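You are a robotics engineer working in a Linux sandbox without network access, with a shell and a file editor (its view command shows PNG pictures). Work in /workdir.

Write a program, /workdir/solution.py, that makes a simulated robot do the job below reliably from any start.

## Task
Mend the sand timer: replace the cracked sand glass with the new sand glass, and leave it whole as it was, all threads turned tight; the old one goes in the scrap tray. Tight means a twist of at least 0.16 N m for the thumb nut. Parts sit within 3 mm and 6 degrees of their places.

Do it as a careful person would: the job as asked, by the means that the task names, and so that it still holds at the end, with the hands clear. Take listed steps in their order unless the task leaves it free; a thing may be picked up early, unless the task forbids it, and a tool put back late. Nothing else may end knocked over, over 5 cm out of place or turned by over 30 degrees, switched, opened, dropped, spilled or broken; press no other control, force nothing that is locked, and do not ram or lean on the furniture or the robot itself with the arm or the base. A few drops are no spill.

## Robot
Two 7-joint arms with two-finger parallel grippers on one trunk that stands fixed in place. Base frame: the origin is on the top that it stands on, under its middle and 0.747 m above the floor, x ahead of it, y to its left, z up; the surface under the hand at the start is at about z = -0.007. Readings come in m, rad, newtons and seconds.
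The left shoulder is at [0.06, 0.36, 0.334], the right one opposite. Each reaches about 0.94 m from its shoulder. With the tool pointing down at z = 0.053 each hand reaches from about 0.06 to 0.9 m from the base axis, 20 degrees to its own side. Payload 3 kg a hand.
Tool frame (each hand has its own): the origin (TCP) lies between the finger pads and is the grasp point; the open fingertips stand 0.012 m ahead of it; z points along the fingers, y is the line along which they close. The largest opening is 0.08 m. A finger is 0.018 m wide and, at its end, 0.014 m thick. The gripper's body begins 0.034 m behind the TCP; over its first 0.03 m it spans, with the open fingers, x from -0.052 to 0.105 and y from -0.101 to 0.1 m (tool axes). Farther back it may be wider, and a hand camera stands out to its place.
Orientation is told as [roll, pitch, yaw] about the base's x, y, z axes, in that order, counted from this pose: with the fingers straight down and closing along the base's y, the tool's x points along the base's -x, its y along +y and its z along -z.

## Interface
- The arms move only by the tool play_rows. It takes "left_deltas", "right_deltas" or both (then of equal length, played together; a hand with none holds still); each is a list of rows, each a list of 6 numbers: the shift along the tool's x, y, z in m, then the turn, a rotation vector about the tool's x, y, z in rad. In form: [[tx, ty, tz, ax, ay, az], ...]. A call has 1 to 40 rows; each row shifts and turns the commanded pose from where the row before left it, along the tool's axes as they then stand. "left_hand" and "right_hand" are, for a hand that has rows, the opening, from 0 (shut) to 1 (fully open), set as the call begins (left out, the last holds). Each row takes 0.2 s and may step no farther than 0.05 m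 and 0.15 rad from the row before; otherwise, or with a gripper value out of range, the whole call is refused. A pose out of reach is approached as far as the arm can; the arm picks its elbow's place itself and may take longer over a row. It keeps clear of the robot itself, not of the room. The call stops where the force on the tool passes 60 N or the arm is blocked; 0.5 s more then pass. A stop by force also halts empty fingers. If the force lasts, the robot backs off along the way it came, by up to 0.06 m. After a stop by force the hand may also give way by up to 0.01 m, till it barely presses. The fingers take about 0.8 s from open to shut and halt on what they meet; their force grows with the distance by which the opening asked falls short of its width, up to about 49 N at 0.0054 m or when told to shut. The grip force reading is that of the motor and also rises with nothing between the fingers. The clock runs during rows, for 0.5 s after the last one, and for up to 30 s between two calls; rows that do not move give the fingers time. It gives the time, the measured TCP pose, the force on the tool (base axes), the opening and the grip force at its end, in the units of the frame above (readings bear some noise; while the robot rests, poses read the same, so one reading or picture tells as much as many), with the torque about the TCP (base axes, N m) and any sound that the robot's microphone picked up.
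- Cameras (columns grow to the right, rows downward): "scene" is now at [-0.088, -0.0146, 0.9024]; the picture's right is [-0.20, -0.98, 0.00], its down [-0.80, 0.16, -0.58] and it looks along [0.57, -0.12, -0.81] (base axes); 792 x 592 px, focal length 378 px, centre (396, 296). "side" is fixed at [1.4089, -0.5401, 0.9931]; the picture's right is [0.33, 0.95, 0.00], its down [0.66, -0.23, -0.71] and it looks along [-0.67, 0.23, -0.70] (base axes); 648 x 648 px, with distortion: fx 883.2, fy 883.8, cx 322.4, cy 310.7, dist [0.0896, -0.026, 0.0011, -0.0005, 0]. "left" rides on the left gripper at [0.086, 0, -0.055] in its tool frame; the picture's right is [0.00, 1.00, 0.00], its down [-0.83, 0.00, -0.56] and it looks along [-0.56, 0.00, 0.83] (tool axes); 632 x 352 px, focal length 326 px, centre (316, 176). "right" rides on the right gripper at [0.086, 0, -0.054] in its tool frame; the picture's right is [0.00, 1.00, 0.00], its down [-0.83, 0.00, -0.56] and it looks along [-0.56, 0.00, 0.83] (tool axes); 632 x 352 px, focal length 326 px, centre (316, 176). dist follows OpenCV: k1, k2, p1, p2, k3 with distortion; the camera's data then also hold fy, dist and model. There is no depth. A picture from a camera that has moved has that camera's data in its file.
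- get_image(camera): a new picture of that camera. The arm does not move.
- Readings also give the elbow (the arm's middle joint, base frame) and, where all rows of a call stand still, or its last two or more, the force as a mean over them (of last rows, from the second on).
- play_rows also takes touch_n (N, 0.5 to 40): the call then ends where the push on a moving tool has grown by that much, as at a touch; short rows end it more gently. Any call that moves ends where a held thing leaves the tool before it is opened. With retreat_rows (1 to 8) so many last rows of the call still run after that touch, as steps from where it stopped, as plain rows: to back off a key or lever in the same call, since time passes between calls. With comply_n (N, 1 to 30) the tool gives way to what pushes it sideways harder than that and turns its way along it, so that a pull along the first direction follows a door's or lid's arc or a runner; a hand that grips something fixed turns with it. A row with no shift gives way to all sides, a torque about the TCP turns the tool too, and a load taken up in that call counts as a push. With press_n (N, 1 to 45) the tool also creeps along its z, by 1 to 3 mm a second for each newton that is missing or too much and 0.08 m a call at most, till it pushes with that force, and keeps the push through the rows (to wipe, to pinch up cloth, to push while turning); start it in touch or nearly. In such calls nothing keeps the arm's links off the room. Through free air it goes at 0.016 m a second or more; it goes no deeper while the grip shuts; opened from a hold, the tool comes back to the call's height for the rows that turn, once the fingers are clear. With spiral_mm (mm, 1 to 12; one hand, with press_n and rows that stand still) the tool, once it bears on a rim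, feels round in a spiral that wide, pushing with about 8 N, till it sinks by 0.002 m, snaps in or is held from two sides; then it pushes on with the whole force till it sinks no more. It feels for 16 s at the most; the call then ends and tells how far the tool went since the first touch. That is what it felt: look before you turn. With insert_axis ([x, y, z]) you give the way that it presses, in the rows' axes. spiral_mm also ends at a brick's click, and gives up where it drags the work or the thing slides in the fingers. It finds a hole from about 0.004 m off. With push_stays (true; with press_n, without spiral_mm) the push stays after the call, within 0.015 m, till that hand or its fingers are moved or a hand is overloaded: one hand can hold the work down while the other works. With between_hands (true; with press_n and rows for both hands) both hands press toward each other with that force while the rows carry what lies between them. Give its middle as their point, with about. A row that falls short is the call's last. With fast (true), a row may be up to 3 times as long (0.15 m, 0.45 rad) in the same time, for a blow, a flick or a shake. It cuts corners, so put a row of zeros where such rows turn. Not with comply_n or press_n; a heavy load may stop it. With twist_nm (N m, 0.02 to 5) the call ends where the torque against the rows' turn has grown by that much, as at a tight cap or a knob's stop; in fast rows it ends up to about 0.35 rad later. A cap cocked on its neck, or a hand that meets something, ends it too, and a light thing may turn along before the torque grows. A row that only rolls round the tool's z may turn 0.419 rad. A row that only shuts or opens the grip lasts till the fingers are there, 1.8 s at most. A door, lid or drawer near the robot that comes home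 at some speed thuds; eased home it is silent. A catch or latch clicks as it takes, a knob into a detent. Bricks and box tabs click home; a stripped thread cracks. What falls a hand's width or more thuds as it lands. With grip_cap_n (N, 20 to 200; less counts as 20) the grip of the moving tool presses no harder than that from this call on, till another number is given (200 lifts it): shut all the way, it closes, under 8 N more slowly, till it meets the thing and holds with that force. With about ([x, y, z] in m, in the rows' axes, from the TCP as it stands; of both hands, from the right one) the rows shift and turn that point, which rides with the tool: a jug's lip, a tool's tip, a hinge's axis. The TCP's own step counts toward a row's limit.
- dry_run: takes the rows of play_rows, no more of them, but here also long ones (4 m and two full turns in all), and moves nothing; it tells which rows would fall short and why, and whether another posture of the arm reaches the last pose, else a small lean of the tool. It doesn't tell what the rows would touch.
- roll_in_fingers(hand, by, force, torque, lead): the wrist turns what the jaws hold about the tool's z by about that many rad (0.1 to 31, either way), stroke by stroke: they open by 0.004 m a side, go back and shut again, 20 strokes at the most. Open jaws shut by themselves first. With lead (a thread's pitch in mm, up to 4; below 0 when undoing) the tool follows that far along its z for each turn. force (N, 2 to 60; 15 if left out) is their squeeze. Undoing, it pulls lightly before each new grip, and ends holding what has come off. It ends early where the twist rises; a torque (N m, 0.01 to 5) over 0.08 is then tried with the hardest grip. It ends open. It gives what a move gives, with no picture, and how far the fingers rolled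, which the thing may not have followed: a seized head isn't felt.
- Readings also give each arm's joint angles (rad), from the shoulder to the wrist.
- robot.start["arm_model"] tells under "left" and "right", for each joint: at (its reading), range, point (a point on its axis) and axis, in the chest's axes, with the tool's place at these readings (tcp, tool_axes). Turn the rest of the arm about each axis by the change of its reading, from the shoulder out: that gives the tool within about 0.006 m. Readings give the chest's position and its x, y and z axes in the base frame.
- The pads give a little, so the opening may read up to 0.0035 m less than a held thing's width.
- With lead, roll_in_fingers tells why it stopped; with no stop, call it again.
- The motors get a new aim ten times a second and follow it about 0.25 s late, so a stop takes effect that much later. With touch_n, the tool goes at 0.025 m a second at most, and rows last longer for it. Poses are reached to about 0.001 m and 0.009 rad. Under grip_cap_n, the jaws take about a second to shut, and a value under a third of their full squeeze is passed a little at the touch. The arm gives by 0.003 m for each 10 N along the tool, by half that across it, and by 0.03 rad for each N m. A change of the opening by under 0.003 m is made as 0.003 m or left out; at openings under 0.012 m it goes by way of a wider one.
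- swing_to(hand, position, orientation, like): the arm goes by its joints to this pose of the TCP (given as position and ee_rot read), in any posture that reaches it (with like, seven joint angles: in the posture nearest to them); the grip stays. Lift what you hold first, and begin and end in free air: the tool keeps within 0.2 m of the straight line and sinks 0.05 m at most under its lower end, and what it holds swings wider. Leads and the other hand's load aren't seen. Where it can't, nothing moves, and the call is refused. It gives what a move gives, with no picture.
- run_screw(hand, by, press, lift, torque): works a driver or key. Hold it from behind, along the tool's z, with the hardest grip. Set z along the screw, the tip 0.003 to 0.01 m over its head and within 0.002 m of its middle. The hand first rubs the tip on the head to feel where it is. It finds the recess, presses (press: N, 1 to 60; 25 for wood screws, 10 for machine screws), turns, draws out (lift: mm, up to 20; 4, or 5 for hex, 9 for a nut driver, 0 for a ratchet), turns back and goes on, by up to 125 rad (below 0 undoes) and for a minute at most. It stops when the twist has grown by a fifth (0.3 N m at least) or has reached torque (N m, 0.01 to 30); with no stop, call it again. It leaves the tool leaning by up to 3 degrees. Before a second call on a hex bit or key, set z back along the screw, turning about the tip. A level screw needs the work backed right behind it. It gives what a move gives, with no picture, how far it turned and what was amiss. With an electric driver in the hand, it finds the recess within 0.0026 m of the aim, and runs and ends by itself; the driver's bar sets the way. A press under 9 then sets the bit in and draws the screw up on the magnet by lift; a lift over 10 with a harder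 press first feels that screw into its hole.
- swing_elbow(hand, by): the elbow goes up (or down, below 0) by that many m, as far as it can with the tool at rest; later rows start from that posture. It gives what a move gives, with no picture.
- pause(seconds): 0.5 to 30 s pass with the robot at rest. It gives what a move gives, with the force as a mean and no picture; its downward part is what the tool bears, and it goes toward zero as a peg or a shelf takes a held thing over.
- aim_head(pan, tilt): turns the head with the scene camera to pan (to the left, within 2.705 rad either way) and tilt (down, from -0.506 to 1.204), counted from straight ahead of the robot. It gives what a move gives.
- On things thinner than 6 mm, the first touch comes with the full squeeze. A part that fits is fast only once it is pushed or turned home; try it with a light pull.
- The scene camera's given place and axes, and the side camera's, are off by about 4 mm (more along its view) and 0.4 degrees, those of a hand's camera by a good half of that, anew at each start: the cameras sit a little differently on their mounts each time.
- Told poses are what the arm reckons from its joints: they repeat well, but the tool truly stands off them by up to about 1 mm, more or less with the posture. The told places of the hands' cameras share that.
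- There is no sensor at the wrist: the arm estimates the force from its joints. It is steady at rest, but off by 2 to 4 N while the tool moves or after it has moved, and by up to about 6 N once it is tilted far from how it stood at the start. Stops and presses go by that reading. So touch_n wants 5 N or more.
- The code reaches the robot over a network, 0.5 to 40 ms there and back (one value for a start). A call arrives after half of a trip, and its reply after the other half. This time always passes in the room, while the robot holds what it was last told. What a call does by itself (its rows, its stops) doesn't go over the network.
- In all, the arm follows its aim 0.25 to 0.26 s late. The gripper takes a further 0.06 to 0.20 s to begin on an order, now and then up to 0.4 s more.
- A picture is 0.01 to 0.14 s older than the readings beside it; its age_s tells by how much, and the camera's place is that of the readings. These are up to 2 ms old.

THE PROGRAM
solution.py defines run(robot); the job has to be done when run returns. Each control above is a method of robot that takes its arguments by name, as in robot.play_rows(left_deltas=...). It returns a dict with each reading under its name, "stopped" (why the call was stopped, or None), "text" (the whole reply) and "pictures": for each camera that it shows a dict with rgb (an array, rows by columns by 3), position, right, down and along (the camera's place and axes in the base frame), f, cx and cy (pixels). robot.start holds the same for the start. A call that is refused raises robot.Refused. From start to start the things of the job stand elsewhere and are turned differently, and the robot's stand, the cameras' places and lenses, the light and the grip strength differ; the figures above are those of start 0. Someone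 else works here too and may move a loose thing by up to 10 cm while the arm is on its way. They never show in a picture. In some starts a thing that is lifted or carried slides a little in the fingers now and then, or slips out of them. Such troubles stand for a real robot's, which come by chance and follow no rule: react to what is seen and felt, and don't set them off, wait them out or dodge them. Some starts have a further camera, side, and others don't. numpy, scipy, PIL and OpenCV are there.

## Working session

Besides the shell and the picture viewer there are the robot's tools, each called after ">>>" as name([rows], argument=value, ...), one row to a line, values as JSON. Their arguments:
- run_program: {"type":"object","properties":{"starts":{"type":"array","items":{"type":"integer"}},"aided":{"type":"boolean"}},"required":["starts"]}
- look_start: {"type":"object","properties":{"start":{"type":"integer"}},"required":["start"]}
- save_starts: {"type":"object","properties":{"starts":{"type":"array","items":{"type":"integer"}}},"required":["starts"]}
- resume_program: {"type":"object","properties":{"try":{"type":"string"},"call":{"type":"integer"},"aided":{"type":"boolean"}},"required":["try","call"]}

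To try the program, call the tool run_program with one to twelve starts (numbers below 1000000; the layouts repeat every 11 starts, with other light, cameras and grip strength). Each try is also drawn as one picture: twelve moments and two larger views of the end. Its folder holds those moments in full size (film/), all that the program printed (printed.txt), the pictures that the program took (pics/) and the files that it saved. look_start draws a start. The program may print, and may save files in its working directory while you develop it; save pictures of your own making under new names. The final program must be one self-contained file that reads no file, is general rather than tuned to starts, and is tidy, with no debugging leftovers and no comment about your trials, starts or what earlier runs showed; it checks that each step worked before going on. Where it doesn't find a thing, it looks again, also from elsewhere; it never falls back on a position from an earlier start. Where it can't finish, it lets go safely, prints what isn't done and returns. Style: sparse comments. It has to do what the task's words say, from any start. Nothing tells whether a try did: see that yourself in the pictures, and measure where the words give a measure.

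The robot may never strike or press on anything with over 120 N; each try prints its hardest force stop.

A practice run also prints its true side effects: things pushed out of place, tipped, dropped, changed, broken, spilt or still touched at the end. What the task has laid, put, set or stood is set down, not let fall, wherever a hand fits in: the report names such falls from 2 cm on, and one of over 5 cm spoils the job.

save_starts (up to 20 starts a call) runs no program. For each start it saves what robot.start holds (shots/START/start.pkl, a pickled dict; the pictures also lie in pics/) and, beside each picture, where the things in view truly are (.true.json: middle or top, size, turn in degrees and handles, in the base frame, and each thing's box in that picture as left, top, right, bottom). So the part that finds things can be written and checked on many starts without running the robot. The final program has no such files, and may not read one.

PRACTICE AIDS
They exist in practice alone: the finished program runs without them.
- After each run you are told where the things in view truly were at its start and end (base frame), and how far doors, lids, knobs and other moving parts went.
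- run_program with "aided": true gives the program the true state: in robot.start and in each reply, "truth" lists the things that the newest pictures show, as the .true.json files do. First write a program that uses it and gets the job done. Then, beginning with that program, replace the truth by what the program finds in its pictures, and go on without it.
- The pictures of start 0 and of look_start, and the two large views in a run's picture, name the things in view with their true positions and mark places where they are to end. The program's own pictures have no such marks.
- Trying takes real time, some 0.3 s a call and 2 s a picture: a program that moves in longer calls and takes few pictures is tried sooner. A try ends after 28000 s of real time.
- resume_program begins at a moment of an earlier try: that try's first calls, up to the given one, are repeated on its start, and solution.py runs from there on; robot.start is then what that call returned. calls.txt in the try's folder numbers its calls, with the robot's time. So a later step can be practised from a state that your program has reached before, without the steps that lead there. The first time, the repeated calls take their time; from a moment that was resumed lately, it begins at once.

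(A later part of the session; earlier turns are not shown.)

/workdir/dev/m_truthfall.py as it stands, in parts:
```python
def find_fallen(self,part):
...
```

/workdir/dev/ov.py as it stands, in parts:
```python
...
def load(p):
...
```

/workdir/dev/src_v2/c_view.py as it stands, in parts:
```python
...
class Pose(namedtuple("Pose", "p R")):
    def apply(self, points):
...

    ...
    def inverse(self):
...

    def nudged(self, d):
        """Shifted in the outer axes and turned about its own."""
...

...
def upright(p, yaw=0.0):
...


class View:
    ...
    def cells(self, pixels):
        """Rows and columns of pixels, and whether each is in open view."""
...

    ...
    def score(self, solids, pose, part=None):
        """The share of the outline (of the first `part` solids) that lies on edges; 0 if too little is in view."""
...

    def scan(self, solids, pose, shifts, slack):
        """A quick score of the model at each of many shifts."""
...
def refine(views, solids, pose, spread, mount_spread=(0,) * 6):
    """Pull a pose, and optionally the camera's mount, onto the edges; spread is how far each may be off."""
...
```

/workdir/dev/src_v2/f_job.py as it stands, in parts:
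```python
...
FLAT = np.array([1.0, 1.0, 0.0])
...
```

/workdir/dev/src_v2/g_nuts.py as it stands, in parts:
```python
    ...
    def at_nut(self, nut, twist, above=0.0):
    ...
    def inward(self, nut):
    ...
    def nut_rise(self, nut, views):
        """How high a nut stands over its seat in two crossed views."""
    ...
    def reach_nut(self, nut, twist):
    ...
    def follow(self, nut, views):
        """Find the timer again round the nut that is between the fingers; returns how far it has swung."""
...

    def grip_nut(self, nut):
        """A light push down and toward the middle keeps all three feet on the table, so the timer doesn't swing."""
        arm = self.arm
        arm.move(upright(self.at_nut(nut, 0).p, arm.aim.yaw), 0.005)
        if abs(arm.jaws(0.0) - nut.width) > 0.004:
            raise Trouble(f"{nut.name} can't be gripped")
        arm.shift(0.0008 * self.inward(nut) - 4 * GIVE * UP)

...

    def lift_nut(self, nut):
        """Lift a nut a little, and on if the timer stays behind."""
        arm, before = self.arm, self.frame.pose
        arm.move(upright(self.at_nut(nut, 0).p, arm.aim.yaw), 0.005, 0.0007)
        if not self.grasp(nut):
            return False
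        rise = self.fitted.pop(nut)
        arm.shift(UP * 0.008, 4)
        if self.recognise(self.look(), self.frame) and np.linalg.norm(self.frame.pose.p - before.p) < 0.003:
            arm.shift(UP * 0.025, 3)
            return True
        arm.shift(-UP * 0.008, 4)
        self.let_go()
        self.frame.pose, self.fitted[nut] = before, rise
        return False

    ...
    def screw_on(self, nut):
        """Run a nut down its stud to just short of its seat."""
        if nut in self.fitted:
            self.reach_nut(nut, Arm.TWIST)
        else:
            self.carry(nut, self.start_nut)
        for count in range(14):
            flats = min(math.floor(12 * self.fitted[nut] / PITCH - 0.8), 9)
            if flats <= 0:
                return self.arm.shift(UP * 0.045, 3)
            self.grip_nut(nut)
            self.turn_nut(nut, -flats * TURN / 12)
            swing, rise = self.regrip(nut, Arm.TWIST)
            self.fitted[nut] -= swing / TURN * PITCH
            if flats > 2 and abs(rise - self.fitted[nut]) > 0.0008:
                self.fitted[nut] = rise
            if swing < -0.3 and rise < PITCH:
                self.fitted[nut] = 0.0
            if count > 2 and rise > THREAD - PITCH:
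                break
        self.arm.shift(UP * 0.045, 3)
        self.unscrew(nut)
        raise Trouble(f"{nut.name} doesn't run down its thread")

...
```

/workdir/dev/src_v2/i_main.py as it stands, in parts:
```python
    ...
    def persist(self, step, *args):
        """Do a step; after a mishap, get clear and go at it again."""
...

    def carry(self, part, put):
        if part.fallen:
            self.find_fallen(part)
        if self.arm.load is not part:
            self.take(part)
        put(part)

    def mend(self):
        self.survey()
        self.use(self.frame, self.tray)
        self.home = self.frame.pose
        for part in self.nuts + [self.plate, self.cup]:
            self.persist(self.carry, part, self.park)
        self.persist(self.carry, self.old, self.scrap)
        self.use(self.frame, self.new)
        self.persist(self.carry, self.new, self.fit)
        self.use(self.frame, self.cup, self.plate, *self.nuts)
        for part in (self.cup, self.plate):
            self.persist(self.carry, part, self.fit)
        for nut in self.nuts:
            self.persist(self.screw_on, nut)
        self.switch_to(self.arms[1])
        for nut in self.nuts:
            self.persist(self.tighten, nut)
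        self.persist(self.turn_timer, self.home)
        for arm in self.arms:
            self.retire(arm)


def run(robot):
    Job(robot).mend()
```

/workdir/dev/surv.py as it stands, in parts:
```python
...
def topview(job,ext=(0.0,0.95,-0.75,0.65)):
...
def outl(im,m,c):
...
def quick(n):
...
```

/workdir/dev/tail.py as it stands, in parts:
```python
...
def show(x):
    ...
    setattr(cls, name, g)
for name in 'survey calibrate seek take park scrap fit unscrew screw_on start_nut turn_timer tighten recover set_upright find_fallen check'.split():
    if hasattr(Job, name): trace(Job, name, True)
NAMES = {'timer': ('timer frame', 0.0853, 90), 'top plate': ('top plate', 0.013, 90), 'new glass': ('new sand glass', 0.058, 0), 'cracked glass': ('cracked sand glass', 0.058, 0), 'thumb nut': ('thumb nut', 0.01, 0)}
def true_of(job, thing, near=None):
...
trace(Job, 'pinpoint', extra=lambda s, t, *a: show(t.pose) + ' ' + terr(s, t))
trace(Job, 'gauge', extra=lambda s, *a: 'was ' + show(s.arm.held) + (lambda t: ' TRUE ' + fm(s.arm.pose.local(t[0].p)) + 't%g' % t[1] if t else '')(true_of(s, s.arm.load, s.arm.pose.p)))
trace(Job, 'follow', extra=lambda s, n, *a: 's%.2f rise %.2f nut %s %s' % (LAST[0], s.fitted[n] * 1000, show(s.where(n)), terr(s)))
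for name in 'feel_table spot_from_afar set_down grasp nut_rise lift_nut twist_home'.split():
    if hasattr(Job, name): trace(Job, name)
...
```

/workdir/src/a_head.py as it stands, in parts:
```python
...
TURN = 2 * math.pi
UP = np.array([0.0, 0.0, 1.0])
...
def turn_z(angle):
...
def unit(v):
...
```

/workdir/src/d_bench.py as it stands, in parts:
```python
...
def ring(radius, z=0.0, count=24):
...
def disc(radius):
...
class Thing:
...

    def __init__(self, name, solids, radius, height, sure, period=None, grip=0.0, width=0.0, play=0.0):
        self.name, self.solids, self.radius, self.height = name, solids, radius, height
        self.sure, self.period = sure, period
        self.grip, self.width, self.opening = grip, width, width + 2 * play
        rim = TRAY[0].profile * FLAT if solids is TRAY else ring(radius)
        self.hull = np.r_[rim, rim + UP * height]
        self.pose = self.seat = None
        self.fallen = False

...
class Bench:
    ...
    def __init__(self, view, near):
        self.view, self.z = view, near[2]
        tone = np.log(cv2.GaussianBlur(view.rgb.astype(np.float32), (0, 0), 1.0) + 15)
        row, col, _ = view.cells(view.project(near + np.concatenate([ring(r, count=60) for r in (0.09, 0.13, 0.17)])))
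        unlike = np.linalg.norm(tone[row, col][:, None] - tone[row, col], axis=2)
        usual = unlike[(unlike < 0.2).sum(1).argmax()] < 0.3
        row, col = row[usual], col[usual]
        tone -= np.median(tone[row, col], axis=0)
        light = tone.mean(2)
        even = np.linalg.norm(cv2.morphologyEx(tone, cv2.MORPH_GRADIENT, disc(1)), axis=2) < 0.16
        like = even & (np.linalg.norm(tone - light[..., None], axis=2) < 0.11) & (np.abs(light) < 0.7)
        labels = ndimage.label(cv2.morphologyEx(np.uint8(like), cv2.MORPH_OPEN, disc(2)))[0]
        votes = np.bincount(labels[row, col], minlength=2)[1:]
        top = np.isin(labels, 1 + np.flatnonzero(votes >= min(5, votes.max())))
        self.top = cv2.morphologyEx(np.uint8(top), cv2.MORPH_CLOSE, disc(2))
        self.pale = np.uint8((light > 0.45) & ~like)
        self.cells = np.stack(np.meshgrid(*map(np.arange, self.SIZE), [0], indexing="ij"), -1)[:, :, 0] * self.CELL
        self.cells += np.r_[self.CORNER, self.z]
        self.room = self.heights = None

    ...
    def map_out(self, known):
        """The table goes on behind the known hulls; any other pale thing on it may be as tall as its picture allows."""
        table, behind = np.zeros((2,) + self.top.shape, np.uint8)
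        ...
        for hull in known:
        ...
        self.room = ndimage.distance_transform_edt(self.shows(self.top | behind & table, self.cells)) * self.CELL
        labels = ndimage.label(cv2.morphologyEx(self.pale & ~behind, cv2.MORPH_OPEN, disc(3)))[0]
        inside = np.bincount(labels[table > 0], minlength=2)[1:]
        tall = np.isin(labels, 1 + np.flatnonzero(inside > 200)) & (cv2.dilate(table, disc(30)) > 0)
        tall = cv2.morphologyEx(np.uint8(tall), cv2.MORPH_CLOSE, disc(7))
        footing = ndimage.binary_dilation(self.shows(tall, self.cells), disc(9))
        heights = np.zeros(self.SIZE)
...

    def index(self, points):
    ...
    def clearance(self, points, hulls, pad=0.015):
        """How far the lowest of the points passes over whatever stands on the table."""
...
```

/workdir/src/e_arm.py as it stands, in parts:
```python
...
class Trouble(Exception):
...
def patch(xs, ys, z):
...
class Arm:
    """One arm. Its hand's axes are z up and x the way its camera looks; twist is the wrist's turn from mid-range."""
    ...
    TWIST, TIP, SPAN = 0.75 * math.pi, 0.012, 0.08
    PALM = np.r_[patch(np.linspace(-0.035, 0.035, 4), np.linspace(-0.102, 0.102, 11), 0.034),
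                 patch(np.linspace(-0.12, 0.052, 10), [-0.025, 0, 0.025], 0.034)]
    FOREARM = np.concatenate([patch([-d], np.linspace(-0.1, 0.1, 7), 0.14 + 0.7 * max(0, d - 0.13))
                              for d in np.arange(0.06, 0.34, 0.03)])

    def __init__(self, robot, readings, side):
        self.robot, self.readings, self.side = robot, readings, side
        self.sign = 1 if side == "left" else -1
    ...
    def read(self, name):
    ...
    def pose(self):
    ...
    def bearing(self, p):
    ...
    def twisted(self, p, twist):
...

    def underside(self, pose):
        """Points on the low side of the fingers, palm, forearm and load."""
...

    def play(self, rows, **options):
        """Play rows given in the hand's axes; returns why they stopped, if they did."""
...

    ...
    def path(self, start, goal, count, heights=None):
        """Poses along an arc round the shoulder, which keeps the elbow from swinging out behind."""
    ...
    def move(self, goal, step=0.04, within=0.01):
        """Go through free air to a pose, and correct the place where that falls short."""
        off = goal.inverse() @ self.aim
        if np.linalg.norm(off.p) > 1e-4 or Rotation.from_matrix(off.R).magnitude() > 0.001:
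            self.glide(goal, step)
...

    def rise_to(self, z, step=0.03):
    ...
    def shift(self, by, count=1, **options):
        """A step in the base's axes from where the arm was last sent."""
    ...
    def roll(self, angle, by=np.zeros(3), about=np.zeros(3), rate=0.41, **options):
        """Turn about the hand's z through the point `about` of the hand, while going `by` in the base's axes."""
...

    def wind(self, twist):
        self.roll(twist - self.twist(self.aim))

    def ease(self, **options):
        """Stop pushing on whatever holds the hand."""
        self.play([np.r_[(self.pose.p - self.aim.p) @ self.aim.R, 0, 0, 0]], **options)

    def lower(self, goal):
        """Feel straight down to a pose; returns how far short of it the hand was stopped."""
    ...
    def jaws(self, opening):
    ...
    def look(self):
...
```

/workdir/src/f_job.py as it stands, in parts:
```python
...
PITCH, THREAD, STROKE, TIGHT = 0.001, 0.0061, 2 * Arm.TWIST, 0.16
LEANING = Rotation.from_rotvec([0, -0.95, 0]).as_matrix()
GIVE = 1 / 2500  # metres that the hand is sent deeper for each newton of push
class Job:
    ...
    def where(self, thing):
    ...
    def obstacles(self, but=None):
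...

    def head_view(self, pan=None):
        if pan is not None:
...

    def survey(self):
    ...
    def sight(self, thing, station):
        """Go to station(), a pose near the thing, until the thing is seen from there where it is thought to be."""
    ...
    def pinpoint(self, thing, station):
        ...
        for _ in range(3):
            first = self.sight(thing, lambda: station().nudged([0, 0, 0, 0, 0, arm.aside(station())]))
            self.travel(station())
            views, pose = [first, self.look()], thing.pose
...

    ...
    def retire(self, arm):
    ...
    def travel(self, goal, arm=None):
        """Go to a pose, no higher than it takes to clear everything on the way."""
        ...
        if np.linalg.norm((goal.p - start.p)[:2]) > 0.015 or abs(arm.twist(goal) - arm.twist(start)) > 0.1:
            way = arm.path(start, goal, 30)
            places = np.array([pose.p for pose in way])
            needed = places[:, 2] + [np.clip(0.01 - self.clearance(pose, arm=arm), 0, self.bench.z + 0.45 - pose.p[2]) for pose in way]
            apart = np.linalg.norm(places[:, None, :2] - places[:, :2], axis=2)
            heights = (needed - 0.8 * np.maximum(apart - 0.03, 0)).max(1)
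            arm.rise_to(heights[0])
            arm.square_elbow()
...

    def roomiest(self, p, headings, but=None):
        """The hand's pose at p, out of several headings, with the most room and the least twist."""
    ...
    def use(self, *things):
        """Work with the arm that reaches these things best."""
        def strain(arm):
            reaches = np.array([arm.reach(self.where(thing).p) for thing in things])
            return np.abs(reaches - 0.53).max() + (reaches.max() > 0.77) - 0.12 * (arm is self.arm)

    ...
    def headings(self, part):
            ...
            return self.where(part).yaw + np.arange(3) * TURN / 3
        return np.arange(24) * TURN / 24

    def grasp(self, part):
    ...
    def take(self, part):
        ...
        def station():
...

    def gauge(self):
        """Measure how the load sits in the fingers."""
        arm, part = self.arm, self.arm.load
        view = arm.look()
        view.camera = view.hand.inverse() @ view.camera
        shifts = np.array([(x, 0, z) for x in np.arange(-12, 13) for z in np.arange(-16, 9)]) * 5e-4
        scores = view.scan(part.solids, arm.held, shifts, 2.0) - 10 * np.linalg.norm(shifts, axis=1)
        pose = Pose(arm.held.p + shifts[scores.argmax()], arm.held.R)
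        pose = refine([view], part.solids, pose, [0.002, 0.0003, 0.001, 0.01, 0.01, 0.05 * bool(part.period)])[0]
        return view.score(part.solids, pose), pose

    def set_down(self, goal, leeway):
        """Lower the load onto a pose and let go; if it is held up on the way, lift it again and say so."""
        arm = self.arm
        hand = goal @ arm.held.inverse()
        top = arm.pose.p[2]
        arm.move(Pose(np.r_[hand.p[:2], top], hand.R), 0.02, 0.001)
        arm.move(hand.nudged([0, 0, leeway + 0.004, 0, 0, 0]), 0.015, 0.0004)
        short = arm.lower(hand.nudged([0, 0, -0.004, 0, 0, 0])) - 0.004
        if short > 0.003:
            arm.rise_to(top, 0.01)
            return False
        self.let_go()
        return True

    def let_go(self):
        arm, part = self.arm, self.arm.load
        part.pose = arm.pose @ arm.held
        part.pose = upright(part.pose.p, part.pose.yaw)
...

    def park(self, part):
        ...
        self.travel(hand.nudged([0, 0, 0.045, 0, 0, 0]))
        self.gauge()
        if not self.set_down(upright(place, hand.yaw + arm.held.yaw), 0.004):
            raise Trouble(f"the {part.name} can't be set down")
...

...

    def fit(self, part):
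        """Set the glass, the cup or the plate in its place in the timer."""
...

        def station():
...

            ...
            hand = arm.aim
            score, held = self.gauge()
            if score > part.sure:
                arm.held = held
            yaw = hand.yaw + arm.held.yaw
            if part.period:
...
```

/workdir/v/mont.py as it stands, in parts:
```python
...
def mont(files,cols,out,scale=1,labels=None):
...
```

View /tmp/m.png

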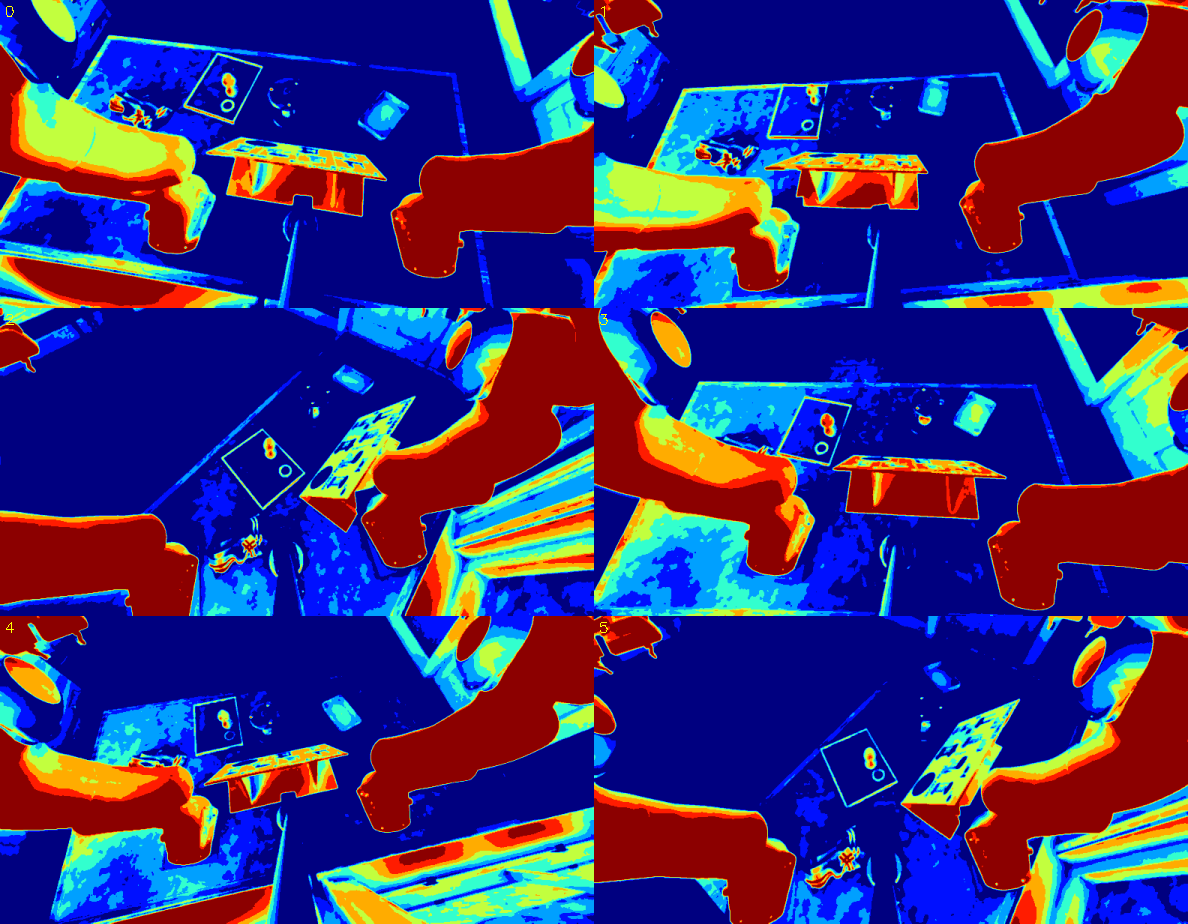

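```bash
cd /workdir && python - <<'E'
def sub(f,*pairs):
    s=open(f).read()
    for a,b in pairs:
        assert s.count(a)==1,(f,a,s.count(a)); s=s.replace(a,b)
    open(f,'w').write(s)
def between(f,a,b,new):
    s=open(f).read(); i=s.index(a); j=s.index(b,i) if b else len(s); open(f,'w').write(s[:i]+new+s[j:])
open('dev/ed.py','w').write('''def sub(f,*pairs):
    f='/workdir/src/'+f; s=open(f).read()
    for a,b in pairs:
        assert s.count(a)==1,(f,a,s.count(a)); s=s.replace(a,b)
    open(f,'w').write(s)
def between(f,a,b,new):
    f='/workdir/src/'+f; s=open(f).read(); i=s.index(a); j=s.index(b,i) if b else len(s); open(f,'w').write(s[:i]+new+s[j:])
''')
exec(open('dev/ed.py').read())
sub('d_bench.py',("cv2.MORPH_CLOSE, disc(2))\n        self.pale = np.uint8((light > 0.45) & ~like)","cv2.MORPH_CLOSE, disc(3))\n        self.pale = cv2.morphologyEx(np.uint8(tone.min(2) > 0.4) & ~self.top, cv2.MORPH_CLOSE, disc(4))"),
 ("cv2.MORPH_OPEN, disc(3)))[0]\n        inside","cv2.MORPH_OPEN, disc(5)))[0]\n        inside"),
 ("""        tall = np.isin(labels, 1 + np.flatnonzero(inside > 200)) & (cv2.dilate(table, disc(30)) > 0)
        tall = cv2.morphologyEx(np.uint8(tall), cv2.MORPH_CLOSE, disc(7))
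""","""        tall = cv2.dilate(np.uint8(np.isin(labels, 1 + np.flatnonzero(inside > 200))), disc(10)) & self.pale
        tall = cv2.morphologyEx(tall & cv2.dilate(table, disc(30)), cv2.MORPH_CLOSE, disc(7))
"""))
# ---- arm
between('e_arm.py',"    PALM =","    def __init__",'''    PALM = np.r_[patch(np.linspace(-0.035, 0.035, 4), np.linspace(-0.102, 0.102, 11), 0.034),
                 patch([-0.035, 0.035], np.linspace(-0.102, 0.102, 7), 0.1),
                 patch(np.linspace(-0.12, 0.052, 10), [-0.025, 0, 0.025], 0.034)]
    WRIST = np.r_[ring(0.055, 0.14, 10), ring(0.055, 0.24, 10), patch([-0.07, -0.1, -0.13], np.linspace(-0.1, 0.1, 7), 0.14)]
    FOREARM = np.concatenate([patch([-d], np.linspace(-0.1, 0.1, 7), 0.7 * d - 0.16) for d in np.arange(0.15, 0.34, 0.03)])

''')
between('e_arm.py',"    def underside(","    def play(",'''    def body(self, pose):
        """Points on the low side of the palm, wrist and forearm."""
        outward = turn_z(self.bearing(pose.p))
        lean = Rotation.from_rotvec(unit(np.cross(UP, pose.R[:, 2])) * pose.tilt).as_matrix()
        return np.r_[pose.apply(self.PALM), Pose(pose.p, lean @ outward).apply(self.WRIST),
                     Pose(pose.apply(UP * 0.21), outward).apply(self.FOREARM)]

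    def fingertips(self, pose, opening):
        return pose.apply(patch([-0.01, 0.01], np.linspace(-1, 1, 5) * (opening / 2 + 0.014), -self.TIP))

    def underside(self, pose):
        points = [self.body(pose), self.fingertips(pose, self.read("opening"))]
        if self.load:
            points.append((pose @ self.held).apply(self.load.hull))
        return np.concatenate(points)

''')
sub('e_arm.py',("""        off = goal.inverse() @ self.aim
        if np.linalg""","""        self.aim = Pose(self.pose.p + np.clip(self.aim.p - self.pose.p, -5e-4, 5e-4), self.aim.R)
        off = goal.inverse() @ self.aim
        if np.linalg"""),
("""    def wind(self, twist):
        self.roll(twist - self.twist(self.aim))

    def ease(self, **options):
""","""    def wind(self, twist, by=np.zeros(3)):
        self.roll(twist - self.twist(self.aim), by)

    def ease(self):
"""),("@ self.aim.R, 0, 0, 0]], **options)\n\n    def lower","@ self.aim.R, 0, 0, 0]])\n\n    def lower"))
# ---- job
sub('f_job.py',("""            first = self.sight(thing, lambda: station().nudged([0, 0, 0, 0, 0, arm.aside(station())]))
""","""            first = self.sight(thing, lambda: self.raised(station().nudged([0, 0, 0, 0, 0, arm.aside(station())])))
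"""),
("""    def head_view(""",'''    def raised(self, pose, arm=None):
        """A pose lifted clear of whatever stands under the arm."""
        rise = np.clip(0.01 - self.clearance(pose, arm=arm), 0, max(self.bench.z + 0.45 - pose.p[2], 0))
        return Pose(pose.p + UP * rise, pose.R)

    def head_view('''),
("""            way = arm.path(start, goal, 30)
            places = np.array([pose.p for pose in way])
            needed = places[:, 2] + [np.clip(0.01 - self.clearance(pose, arm=arm), 0, self.bench.z + 0.45 - pose.p[2]) for pose in way]
            apart = np.linalg.norm(places[:, None, :2] - places[:, :2], axis=2)
            heights = (needed - 0.8 * np.maximum(apart - 0.03, 0)).max(1)
""","""            way = np.array([self.raised(pose, arm).p for pose in arm.path(start, goal, 30)])
            spans = np.linalg.norm(way[:, None, :2] - way[:, :2], axis=2)
            heights = (way[:, 2] - 0.8 * np.maximum(spans - 0.03, 0)).max(1)
"""),
("np.abs(reaches - 0.53)","np.abs(reaches - 0.5)"))
between('f_job.py',"    def let_go(","    def fit(",'''    def offset(self, view, part, pose, rises=(0.0,)):
        """How far from a pose a part between the open fingers is seen, in the hand's axes."""
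        play = (part.opening - part.width) / 2 + 0.0015
        shifts = np.array([(x, y, z) for x in np.arange(-5, 6) * 5e-4 for y in np.arange(-play, play, 5e-4) for z in rises])
        return shifts[view.scan(part.solids, pose, shifts @ view.hand.R.T, 2.0).argmax()]

    def let_go(self):
        """Open the fingers and draw them off. A part may cling to a pad: a dip wipes it off, a new grip centres it."""
        arm, part, lift = self.arm, self.arm.load, 0.012
        part.pose, away = arm.pose @ arm.held, arm.aim.R[:, 2]
        for attempt in range(5):
            arm.load = None
            arm.jaws(part.opening)
            arm.shift(-away * 0.001)
            arm.shift(away * (lift + 0.001), 3)
            _, aside, rise = self.offset(arm.look(), part, part.pose, (0.0, lift))
            if not rise and (abs(aside) < 0.0012 or attempt > 0):
                return
            arm.shift(-away * lift, 4)
            arm.jaws(part.width - 0.001)
            arm.load = part
        raise Trouble(f"the {part.name} clings to the fingers")

    def free_place(self, part, hulls):
        """The best bare place for a part, and the hand's heading there."""
        arm, bench = self.arm, self.bench
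        places = bench.cells.reshape(-1, 3) * FLAT + UP * bench.z
        gap = np.min([apart(places, hull) for hull in hulls], axis=0) - part.radius
        room = bench.room.ravel() - part.radius
        reach = np.linalg.norm(places[:, :2] - arm.shoulder, axis=1)
        distance = np.linalg.norm(places - self.frame.pose.p, axis=1)
        cost = (distance + 3 * np.maximum(np.abs(reach - 0.53) - 0.14, 0) + 4 * np.maximum(0.07 - room, 0)
                + 4 * np.maximum(0.05 - gap, 0) + 4 * np.maximum(0.15 + part.radius / 2 - distance, 0))
        usable = np.flatnonzero((gap > 0.02) & (room > 0.025) & (reach > 0.29) & (reach < 0.76) & (places[:, 0] > 0.2))
        for place in places[usable[np.argsort(cost[usable])][::3]]:
            for twist in sorted(np.linspace(-2.2, 2.2, 15), key=lambda t: abs(t - 0.4 * arm.sign)):
                hand = arm.twisted(place + UP * part.grip, twist)
                if bench.clearance(np.r_[arm.body(hand), arm.fingertips(hand, part.opening + 0.006)], hulls, 0.022) > 0.012:
                    return place, hand.yaw
        raise Trouble(f"there is no room for the {part.name}")

    def put(self, part, place, heading):
        arm = self.arm
        goal = upright(place, heading + arm.held.yaw)
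        self.travel((goal @ arm.held.inverse()).nudged([0, 0, 0.045, 0, 0, 0]))
        self.gauge()
        if not self.set_down(goal, 0.004):
            self.bench.room[np.linalg.norm(self.bench.cells - place, axis=2) < part.radius + 0.04] = 0
            raise Trouble(f"the {part.name} can't be set down")
        part.pose = upright(np.r_[part.pose.p[:2], place[2]], part.pose.yaw)
        arm.shift(UP * 0.04, 3)

    def park(self, part):
        """Set a part aside, leaving room for the larger ones that are still to come and for the glass in the tray."""
        hulls = self.obstacles() + [self.tray.pose.apply(self.old.hull)]
        for later in (self.plate, self.cup):
            if later in self.fitted and self.old in self.fitted:
                hulls.append(self.free_place(later, hulls)[0] + later.hull + 0.015 * unit(later.hull * FLAT))
        self.put(part, *self.free_place(part, hulls))

    def scrap(self, part):
        arm, tray = self.arm, self.tray
        self.sight(tray, lambda: self.raised(arm.twisted(tray.pose.apply(UP * 0.18), arm.sign * 0.8) @ upright([-0.04, 0, 0])))
        place = tray.pose.apply(UP * 0.004)
        self.put(part, place, self.roomiest(place + UP * part.grip, ANY_HEADING, tray).yaw)

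''')
sub('f_job.py',("        return np.arange(24) * TURN / 24\n","        return ANY_HEADING\n"),
("LEANING =","ANY_HEADING = np.arange(24) * TURN / 24\nLEANING ="),
('''        return view.score(part.solids, pose), pose
''','''        if view.score(part.solids, pose) > part.sure:
            arm.held = pose
'''),
('''            score, held = self.gauge()
            if score > part.sure:
                arm.held = held
''','''            self.gauge()
'''))
E
grep -n "gauge" runs/020_start1/log.txt | cut -c1-170; grep -n "gauge" runs/020_start[0237]/log.txt | cut -c1-170
```

```text
226: = gauge -> (0.8421 [-1.0,-0.1,-17.3]y148.4t0.6) was [-0.4,-0.0,-17.0]y148.4 TRUE [-0.6,-0.4,-17.4]t0
442: = gauge -> (0.8612 [0.3,0.1,-17.2]y152.9t0.7) was [0.3,0.0,-16.9]y152.9 TRUE [0.7,0.4,-17.4]t0
654: = gauge -> (0.8382 [0.1,0.0,-17.0]y156.4t0.6) was [0.1,0.0,-17.2]y156.4 TRUE [0.1,-0.7,-17.3]t0
702: = gauge -> (0.8364 [-0.4,-0.1,-24.3]y0.3t0.2) was [-0.0,0.0,-24.3]y0.0 TRUE [-0.0,0.1,-24.8]t0
754: = gauge -> (0.957 [1.2,-0.3,-12.8]y-0.1t0.1) was [0.4,0.0,-13.2]y-0.1 TRUE [0.4,-0.5,-12.9]t0
811: = gauge -> (0.3928 [-0.2,-0.0,-116.4]y-0.0) was [0.1,-0.0,-118.3]y-0.0 TRUE [0.5,-0.7,-118.3]t0
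871: = gauge -> (0.6023 [-0.5,0.3,-116.9]y-74.9) was [0.5,-0.0,-118.2]y-74.9 TRUE [1.1,0.9,-118.4]t0
933: = gauge -> (0.8902 [0.8,0.2,-13.5]y0.2) was [-0.0,0.0,-14.2]y0.2 TRUE [0.0,-0.6,-13.4]t0
992: = gauge -> (0.7776 [-0.2,0.2,-24.1]y-0.1t0.2) was [-0.1,-0.0,-24.8]y0.1 TRUE [-0.1,0.2,-24.5]t0
1050:  = gauge -> (0.8418 [-0.1,0.0,-15.7]y-155.6t0.4) was [0.3,0.0,-16.6]y-155.6 TRUE [-0.4,0.2,-16.0]t0
1272:  = gauge -> (0.7947 [0.2,0.0,-16.3]y-106.7) was [-0.0,-0.0,-17.0]y-106.7 TRUE [-0.2,0.2,-16.8]t0
1453:  = gauge -> (0.8022 [0.3,-0.1,-15.1]y151.2t0.3) was [0.5,0.0,-16.2]y151.2 TRUE [0.5,0.2,-15.4]t0
runs/020_start0/log.txt:227: = gauge -> (0.8466 [-0.4,0.0,-16.4]y148.6t0.4) was [-0.3,-0.0,-16.5]y148.6 TRUE [-0.2,0.3,-17.3]t0
runs/020_start0/log.txt:441: = gauge -> (0.901 [-0.0,0.1,-17.1]y151.1t0.2) was [0.4,0.0,-17.4]y151.1 TRUE [-0.1,-0.3,-17.9]t0
runs/020_start0/log.txt:647: = gauge -> (0.8427 [-0.6,0.2,-16.9]y158.4t0.1) was [-0.1,-0.0,-16.8]y158.4 TRUE [0.7,-0.1,-17.6]t0
runs/020_start0/log.txt:695: = gauge -> (0.805 [0.1,-0.1,-24.4]y-0.3t0.4) was [0.0,0.0,-24.3]y-0.3 TRUE [-0.1,-1.0,-25.2]t0
runs/020_start0/log.txt:750: = gauge -> (0.9301 [0.1,0.3,-13.4]y119.9t0.4) was [0.0,-0.0,-14.0]y119.9 TRUE [-0.4,0.4,-14.2]t0
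runs/020_start0/log.txt:969: = gauge -> (0.3848 [-1.0,0.4,-116.6]y0.0t0.3) was [-0.6,0.0,-117.9]y0.0 TRUE [-1.7,0.9,-118.0]t0
runs/020_start0/log.txt:1041: = gauge -> (0.6161 [-0.6,-0.1,-116.8]y-74.9) was [0.2,-0.0,-118.8]y-74.9 TRUE [0.2,0.1,-118.5]t0
runs/020_start2/log.txt:264: = gauge -> (0.889 [0.1,-0.1,-16.4]y-92.2t0.2) was [0.2,-0.0,-16.8]y-92.2 TRUE [0.8,-0.9,-16.4]t0
runs/020_start2/log.txt:475: = gauge -> (0.8993 [-0.6,-0.0,-16.4]y-84.4) was [-0.4,0.0,-16.7]y-84.4 TRUE [0.1,-0.0,-16.5]t0
runs/020_start3/log.txt:229: = gauge -> (0.8345 [-0.7,0.2,-16.8]y84.0t0.5) was [0.4,0.0,-16.8]y84.0 TRUE [0.1,0.2,-17.5]t0
runs/020_start3/log.txt:450: = gauge -> (0.943 [-0.9,0.1,-16.3]y172.3t1.0) was [-0.0,0.0,-16.7]y172.3 TRUE [-0.2,-0.1,-17.1]t0
runs/020_start3/log.txt:669: = gauge -> (0.9194 [-1.2,0.2,-17.2]y-63.3t1.0) was [-0.1,-0.0,-17.6]y-63.3 TRUE [-0.9,-0.4,-18.6]t0
runs/020_start7/log.txt:231: = gauge -> (0.9245 [-0.9,0.2,-16.0]y145.3t0.3) was [-0.4,0.0,-16.7]y145.3 TRUE [-0.5,0.4,-17.1]t0
runs/020_start7/log.txt:442: = gauge -> (0.937 [-0.8,0.1,-16.5]y163.0t0.7) was [-0.1,0.0,-17.0]y163.0 TRUE [-0.5,0.6,-16.8]t0
runs/020_start7/log.txt:671: = gauge -> (0.9137 [0.3,0.0,-16.5]y-169.9t0.2) was [0.4,0.0,-16.9]y-169.9 TRUE [0.2,0.2,-17.7]t0
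```

```bash
cd /workdir && python - <<'E'
exec(open('dev/ed.py').read())
between('f_job.py',"    def gauge(","    def offset(",'''    def gauge(self):
        """Measure how the load sits in the fingers; it may have slid down in them."""
        arm, part = self.arm, self.arm.load
        view = arm.look()
        view.camera = view.hand.inverse() @ view.camera
        shifts = np.array([(x, 0, z) for x in np.arange(-12, 13) for z in np.arange(-28, 9)]) * 5e-4
        scores = view.scan(part.solids, arm.held, shifts, 2.0) - np.abs(shifts) @ [25, 0, 6]
        pose = Pose(arm.held.p + shifts[scores.argmax()], arm.held.R)
        pose = refine([view], part.solids, pose, [3e-4, 2e-4, 0.002, 0.01, 0.01, 0.05 * bool(part.period)])[0]
        if view.score(part.solids, pose) > part.sure:
            arm.held = pose

    def set_down(self, goal, leeway):
        """Lower the load onto a pose and let go; if it is held up on the way, lift it again and say so."""
        arm = self.arm
        hand = goal @ arm.held.inverse()
        top = max(arm.pose.p[2], hand.p[2] + leeway + 0.004)
        arm.move(Pose(np.r_[hand.p[:2], top], hand.R), 0.02, 0.001)
        arm.move(hand.nudged([0, 0, leeway + 0.004, 0, 0, 0]), 0.015, 0.0004)
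        if arm.lower(hand.nudged([0, 0, -0.004, 0, 0, 0])) > 0.0065:
            self.gauge()
        if (arm.pose @ arm.held).p[2] - goal.p[2] > 0.003:
            arm.rise_to(top, 0.01)
            return False
        self.let_go()
        return True

''')
between('g_nuts.py',"    def grip_nut(","    def lift_nut(",'''    def grip_nut(self, nut, push=4.0):
        """A push down and toward the middle keeps all three feet on the table, so the timer doesn't swing."""
        arm = self.arm
        arm.move(upright(self.at_nut(nut, 0).p, arm.aim.yaw), 0.005)
        if abs(arm.jaws(0.0) - nut.width) > 0.004:
            raise Trouble(f"{nut.name} can't be gripped")
        arm.shift(min(push, 0.45 * arm.read("gripper_force")) * GIVE * (0.55 * self.inward(nut) - UP))

    def turn_nut(self, nut, angle, **options):
        stopped = self.arm.roll(angle, UP * angle / TURN * PITCH, **options)
        if stopped:
            raise Trouble(f"{nut.name} doesn't turn: {stopped}")
        self.fitted[nut] = float(np.clip(self.fitted[nut] + angle / TURN * PITCH, 0, THREAD))

    def free_nut(self, nut):
        """Open the fingers till the nut stands midway between them; returns that picture."""
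        arm = self.arm
        for _ in range(4):
            arm.jaws(nut.opening)
            view = self.look()
            if abs(self.offset(view, nut, upright(np.r_[arm.pose.p[:2], self.where(nut).p[2]]))[1]) < 0.0019:
                return view
            arm.jaws(nut.width - 0.001)
        raise Trouble(f"{nut.name} clings to the fingers")

    def regrip(self, nut, twist):
        """Let a nut go and wind the wrist back; returns the timer's swing and the nut's height as they are seen."""
        arm = self.arm
        arm.shift((arm.pose.p - arm.aim.p) * FLAT)
        views = [self.free_nut(nut)]
        arm.wind(twist, UP * (self.at_nut(nut, 0).p[2] - arm.pose.p[2]))
        views.append(self.look())
        return self.follow(nut, views), self.nut_rise(nut, views)

    def loosen(self, nut):
        """Break a nut loose with a short stroke; if the timer swings along, turn it back and bear down harder."""
        arm, angle = self.arm, TURN / 12
        for push in (12, 18, 26):
            self.grip_nut(nut, push)
            self.turn_nut(nut, angle)
            arm.ease()
            swing = self.follow(nut, [self.look()])
            if swing < 0.6 * angle:
                return self.regrip(nut, -Arm.TWIST)
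            self.turn_nut(nut, -angle)
            self.regrip(nut, -Arm.TWIST)
        raise Trouble(f"{nut.name} doesn't come loose")

    def unscrew(self, nut):
        self.reach_nut(nut, -Arm.TWIST)
        if self.fitted[nut] < 0.0002:
            self.loosen(nut)
        left = THREAD - self.fitted[nut] + 0.5 * PITCH
        for _ in range(20):
            self.grip_nut(nut)
            self.turn_nut(nut, STROKE)
            swing, rise = self.regrip(nut, -Arm.TWIST)
            left = max(left - (STROKE - swing) / TURN * PITCH, THREAD - rise - 0.0008)
            if left < 0 and self.lift_nut(nut):
                return
        raise Trouble(f"{nut.name} doesn't come off")

''')
sub('g_nuts.py',('''        score, held = self.gauge()
        if score > nut.sure and np.linalg.norm(held.p - arm.held.p) > 0.001:
            arm.held = held
''','''        self.gauge()
'''),("/ PITCH - 0.8), 9)","/ PITCH - 1.5), 9)"))
between('i_main.py',"    def carry(","    def mend(",'''    def carry(self, part, put, to):
        if self.arm.load is not part:
            if part.fallen:
                self.find_fallen(part)
            self.use(part, to)
            self.take(part)
        put(part)

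''')
between('i_main.py',"    def mend(",None,'''    def mend(self):
        frame = self.frame
        self.survey()
        self.persist(self.use, frame, self.tray)
        self.home = frame.pose
        for part in self.nuts + [self.plate, self.cup]:
            self.persist(self.carry, part, self.park, frame)
        self.persist(self.carry, self.old, self.scrap, self.tray)
        for part in (self.new, self.cup, self.plate):
            self.persist(self.carry, part, self.fit, frame)
        for nut in self.nuts:
            self.persist(self.screw_on, nut)
        self.persist(self.switch_to, self.arms[1])
        for nut in self.nuts:
            self.persist(self.tighten, nut)
        self.persist(self.turn_timer, self.home)
        for arm in self.arms:
            self.retire(arm)


def run(robot):
    Job(robot).mend()
''')
sub('g_nuts.py',("self.carry(nut, self.start_nut)","self.carry(nut, self.start_nut, self.frame)"))
t=open('dev/tail.py').read()
t=t.replace("'was ' + show(s.arm.held)","'held ' + show(s.arm.held)").replace("lift_nut twist_home'","lift_nut twist_home offset free_place'").replace("tighten recover","tighten loosen let_go rescue recover").replace("'thumb nut': ('thumb nut', 0.01, 0)}","'thumb nut': ('thumb nut', 0.01, 0), 'cup': ('cup', 0.0055, 0)}")
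open('dev/tail.py','w').write(t)
E
cat > /tmp/a.py <<'E'
exec(open('/workdir/dev/surv.py').read())
import time
PX=300
ims=[];S=range(11)
for n in S:
    job=quick(n); im,P,px=topview(job); b=job.bench
    i,j=np.moveaxis(np.rint((P[...,:2]-b.CORNER)/b.CELL).astype(int),-1,0)
    outl(im,b.room[i,j]>0.015,(0,255,255)); outl(im,b.heights[i,j]>0.04,(255,0,255))
    for a in job.arms: a.calibrated=True
    job.use(job.frame,job.tray); t0=time.time(); r=[]
    for part in job.nuts+[job.plate,job.cup]:
        job.fitted.pop(part)
        def put(part,place,h):
            part.pose=upright(place); r.append('%.2f'%job.arm.reach(place)); cv2.circle(im,px(place),int(part.radius*PX),(255,255,255),-1)
            cv2.line(im,px(upright(place,h).apply(np.array([0,.1,0]))),px(upright(place,h).apply(np.array([0,-.1,0]))),(255,255,0),1)
        job.put=put; job.park(part)
    print(n,job.arm.side,r,'%.1fs'%(time.time()-t0))
    ims.append(im)
mont(ims,4,'/tmp/m.png',1,list(map(str,S)))
E
python /tmp/a.py
```

```text
0 right ['0.71', '0.65', '0.73', '0.72', '0.57'] 10.1s
1 right ['0.68', '0.68', '0.73', '0.64', '0.65'] 8.8sTraceback (most recent call last):
  File "/tmp/a.py", line 16, in <module>
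    job.put=put; job.park(part)
                 ~~~~~~~~^^^^^^
  File "<string>", line 1016, in park
  File "<string>", line 997, in free_place
Trouble: there is no room for the top plate
```

View /tmp/m.png

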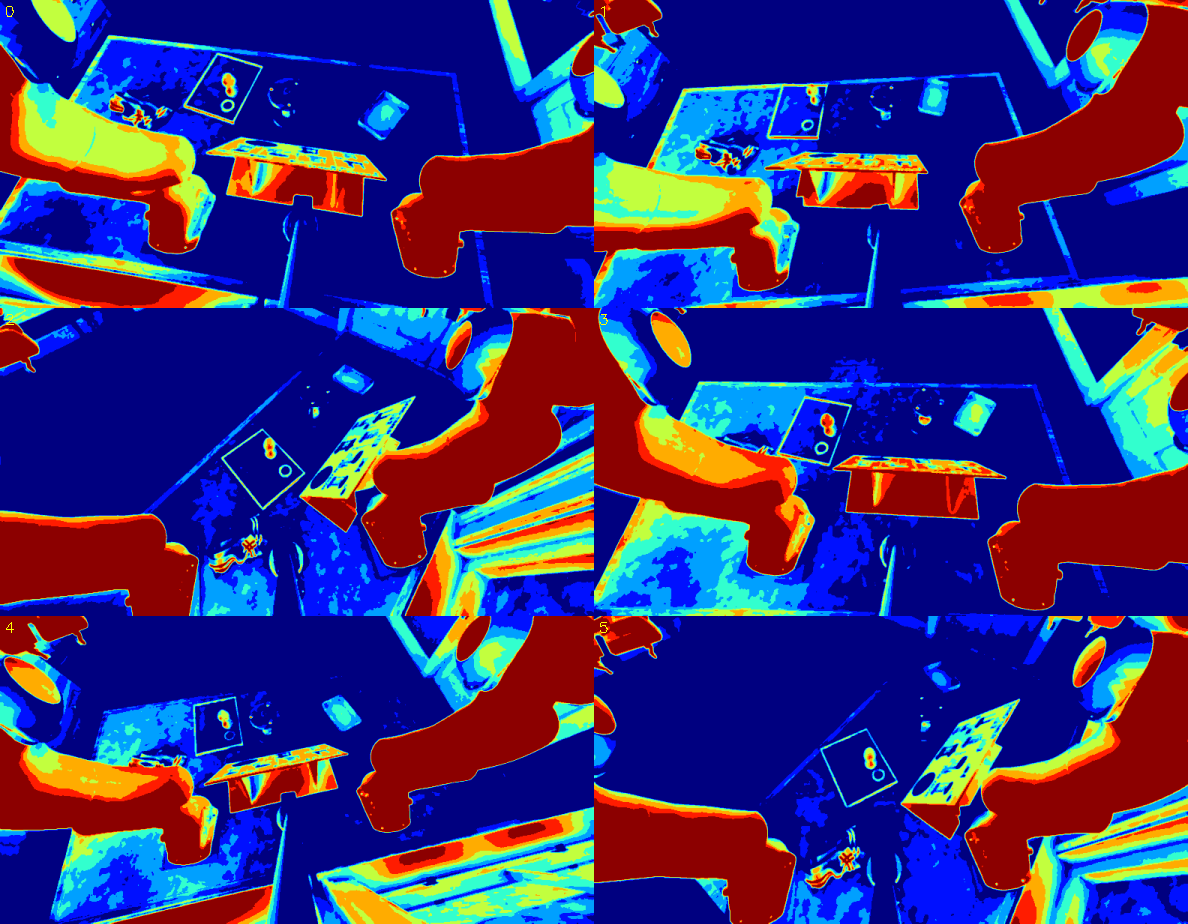

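```bash
cd /workdir && sed -i 's/        job.put=put; job.park(part)/        job.put=put\n        try: job.park(part)\n        except Trouble as e: r.append("X")/' /tmp/a.py && cp /tmp/a.py dev/t_park.py && python /tmp/a.py
```

```text
0 right ['0.71', '0.65', '0.73', '0.72', '0.57'] 9.3s
1 right ['0.68', '0.68', '0.73', '0.64', '0.65'] 8.8s
2 right ['0.45', '0.61', '0.55', 'X', '0.51'] 3.3s
3 right ['0.57', '0.43', '0.48', 'X', '0.47'] 3.7s
4 right ['0.49', '0.61', '0.49', 'X', '0.51'] 3.4s
5 right ['0.62', '0.70', '0.69', 'X', '0.66'] 11.2s
6 right ['X', 'X', 'X', 'X', '0.45'] 2.4s
7 right ['0.60', '0.55', '0.46', 'X', '0.51'] 1.3s
8 right ['0.69', '0.69', '0.72', '0.62', '0.66'] 8.2s
9 right ['0.55', '0.74', 'X', 'X', '0.44'] 8.0s
10 right ['X', 'X', 'X', 'X', '0.44'] 2.9s
```

View /tmp/m.png

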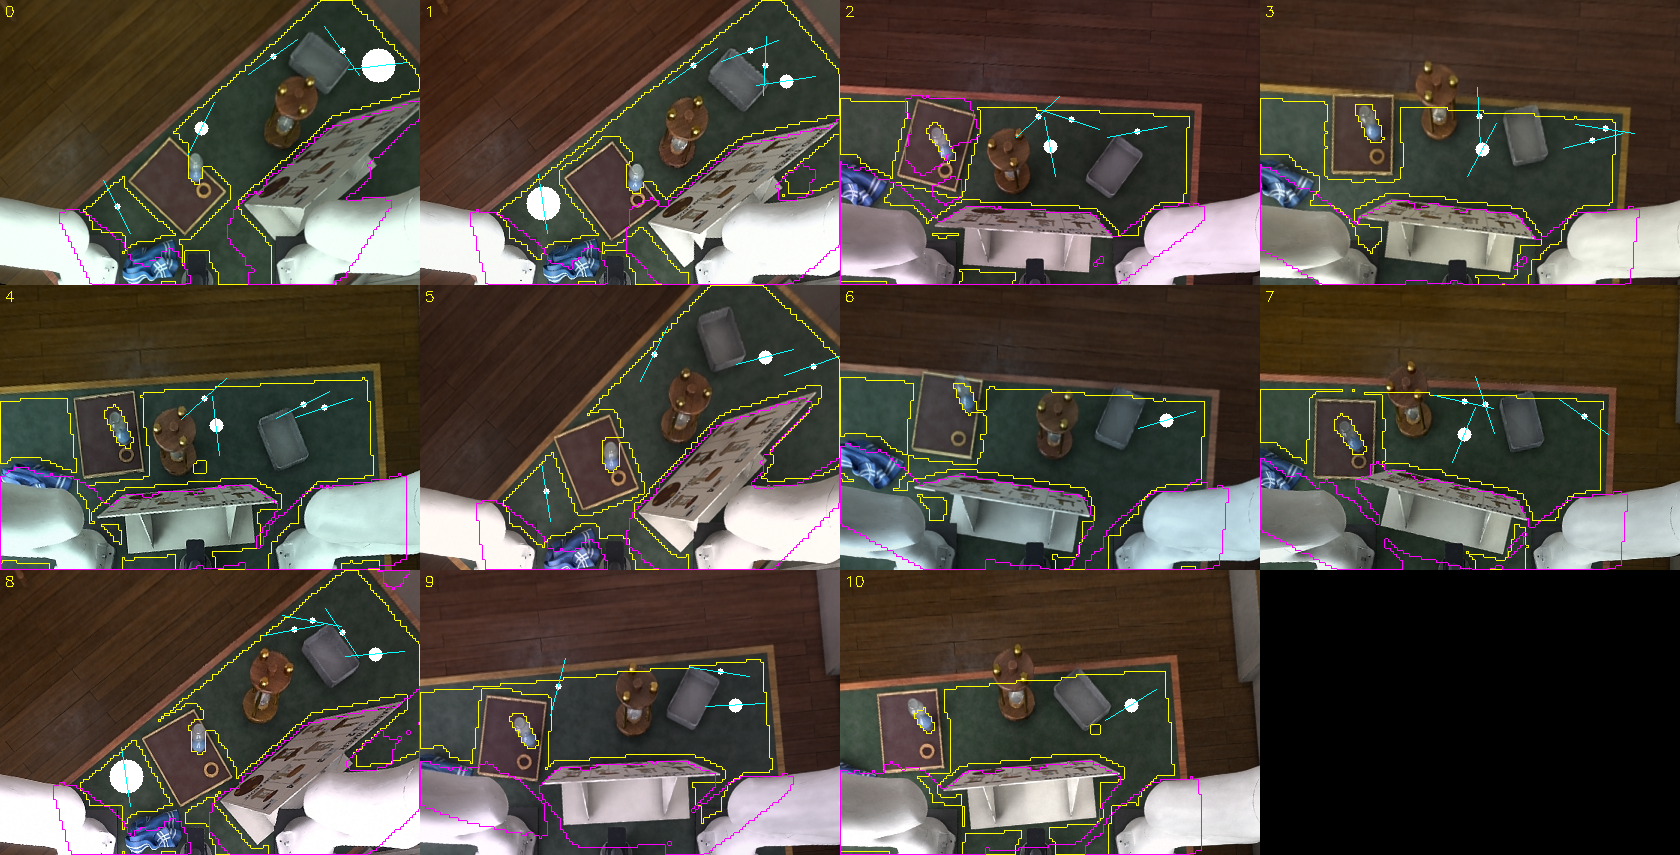

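```bash
cd /workdir && python - <<'E'
exec(open('dev/ed.py').read())
sub('e_arm.py',('''    FOREARM = np.concatenate([patch([-d], np.linspace(-0.1, 0.1, 7), 0.7 * d - 0.16) for d in np.arange(0.15, 0.34, 0.03)])
''','''    UPPER_ARM, FOREARM = 0.327, 0.393
'''),
('''        return np.r_[pose.apply(self.PALM), Pose(pose.p, lean @ outward).apply(self.WRIST),
                     Pose(pose.apply(UP * 0.21), outward).apply(self.FOREARM)]
''','''        cuff = Pose(pose.p, lean @ outward)
        wrist, shoulder = cuff.apply(np.array([-0.088, 0, 0.207])), np.r_[self.shoulder, self.chest.p[2]]
        span = np.linalg.norm(wrist - shoulder)
        along = min((self.UPPER_ARM ** 2 - self.FOREARM ** 2 + span ** 2) / (2 * span), self.UPPER_ARM)
        line, across = (wrist - shoulder) / span, outward[:, 1]
        elbow = shoulder + along * line + math.sqrt(max(self.UPPER_ARM ** 2 - along ** 2, 0)) * unit(np.cross(line, across))
        forearm = np.linspace(wrist, elbow, 12) + 0.065 * unit(np.cross(elbow - wrist, across))
        return np.r_[pose.apply(self.PALM), cuff.apply(self.WRIST),
                     np.concatenate([forearm + y * across for y in np.linspace(-0.1, 0.1, 5)])]
'''))
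sub('f_job.py',("places = bench.cells.reshape(-1, 3)","places = bench.cells[::2, ::2].reshape(-1, 3)"),("bench.room.ravel()","bench.room[::2, ::2].ravel()"),("np.argsort(cost[usable])][::3]]","np.argsort(cost[usable])]]"),
("if later in self.fitted and self.old in self.fitted:","if later in self.fitted and self.old in self.fitted and later.radius > part.radius:"))
E
python dev/t_park.py
```

```text
0 right ['0.66', '0.69', '0.74', '0.53', '0.67'] 4.6s
1 right ['0.59', '0.67', '0.65', '0.65', '0.63'] 5.6s
2 right ['0.62', '0.44', '0.57', '0.47', '0.48'] 2.2s
3 right ['0.53', '0.42', '0.43', '0.45', '0.56'] 0.4s
4 right ['0.59', '0.58', '0.44', '0.48', '0.51'] 1.9s
5 right ['0.58', '0.64', '0.66', '0.65', '0.62'] 3.7s
6 right ['0.68', '0.32', '0.49', '0.38', '0.34'] 4.1s
7 right ['0.62', '0.57', '0.30', '0.50', '0.42'] 0.7s
8 right ['0.70', '0.62', '0.69', '0.67', '0.66'] 5.1s
9 right ['0.68', '0.72', '0.48', '0.38', '0.50'] 5.3s
10 right ['0.50', 'X', 'X', '0.38', '0.51'] 5.3s
```

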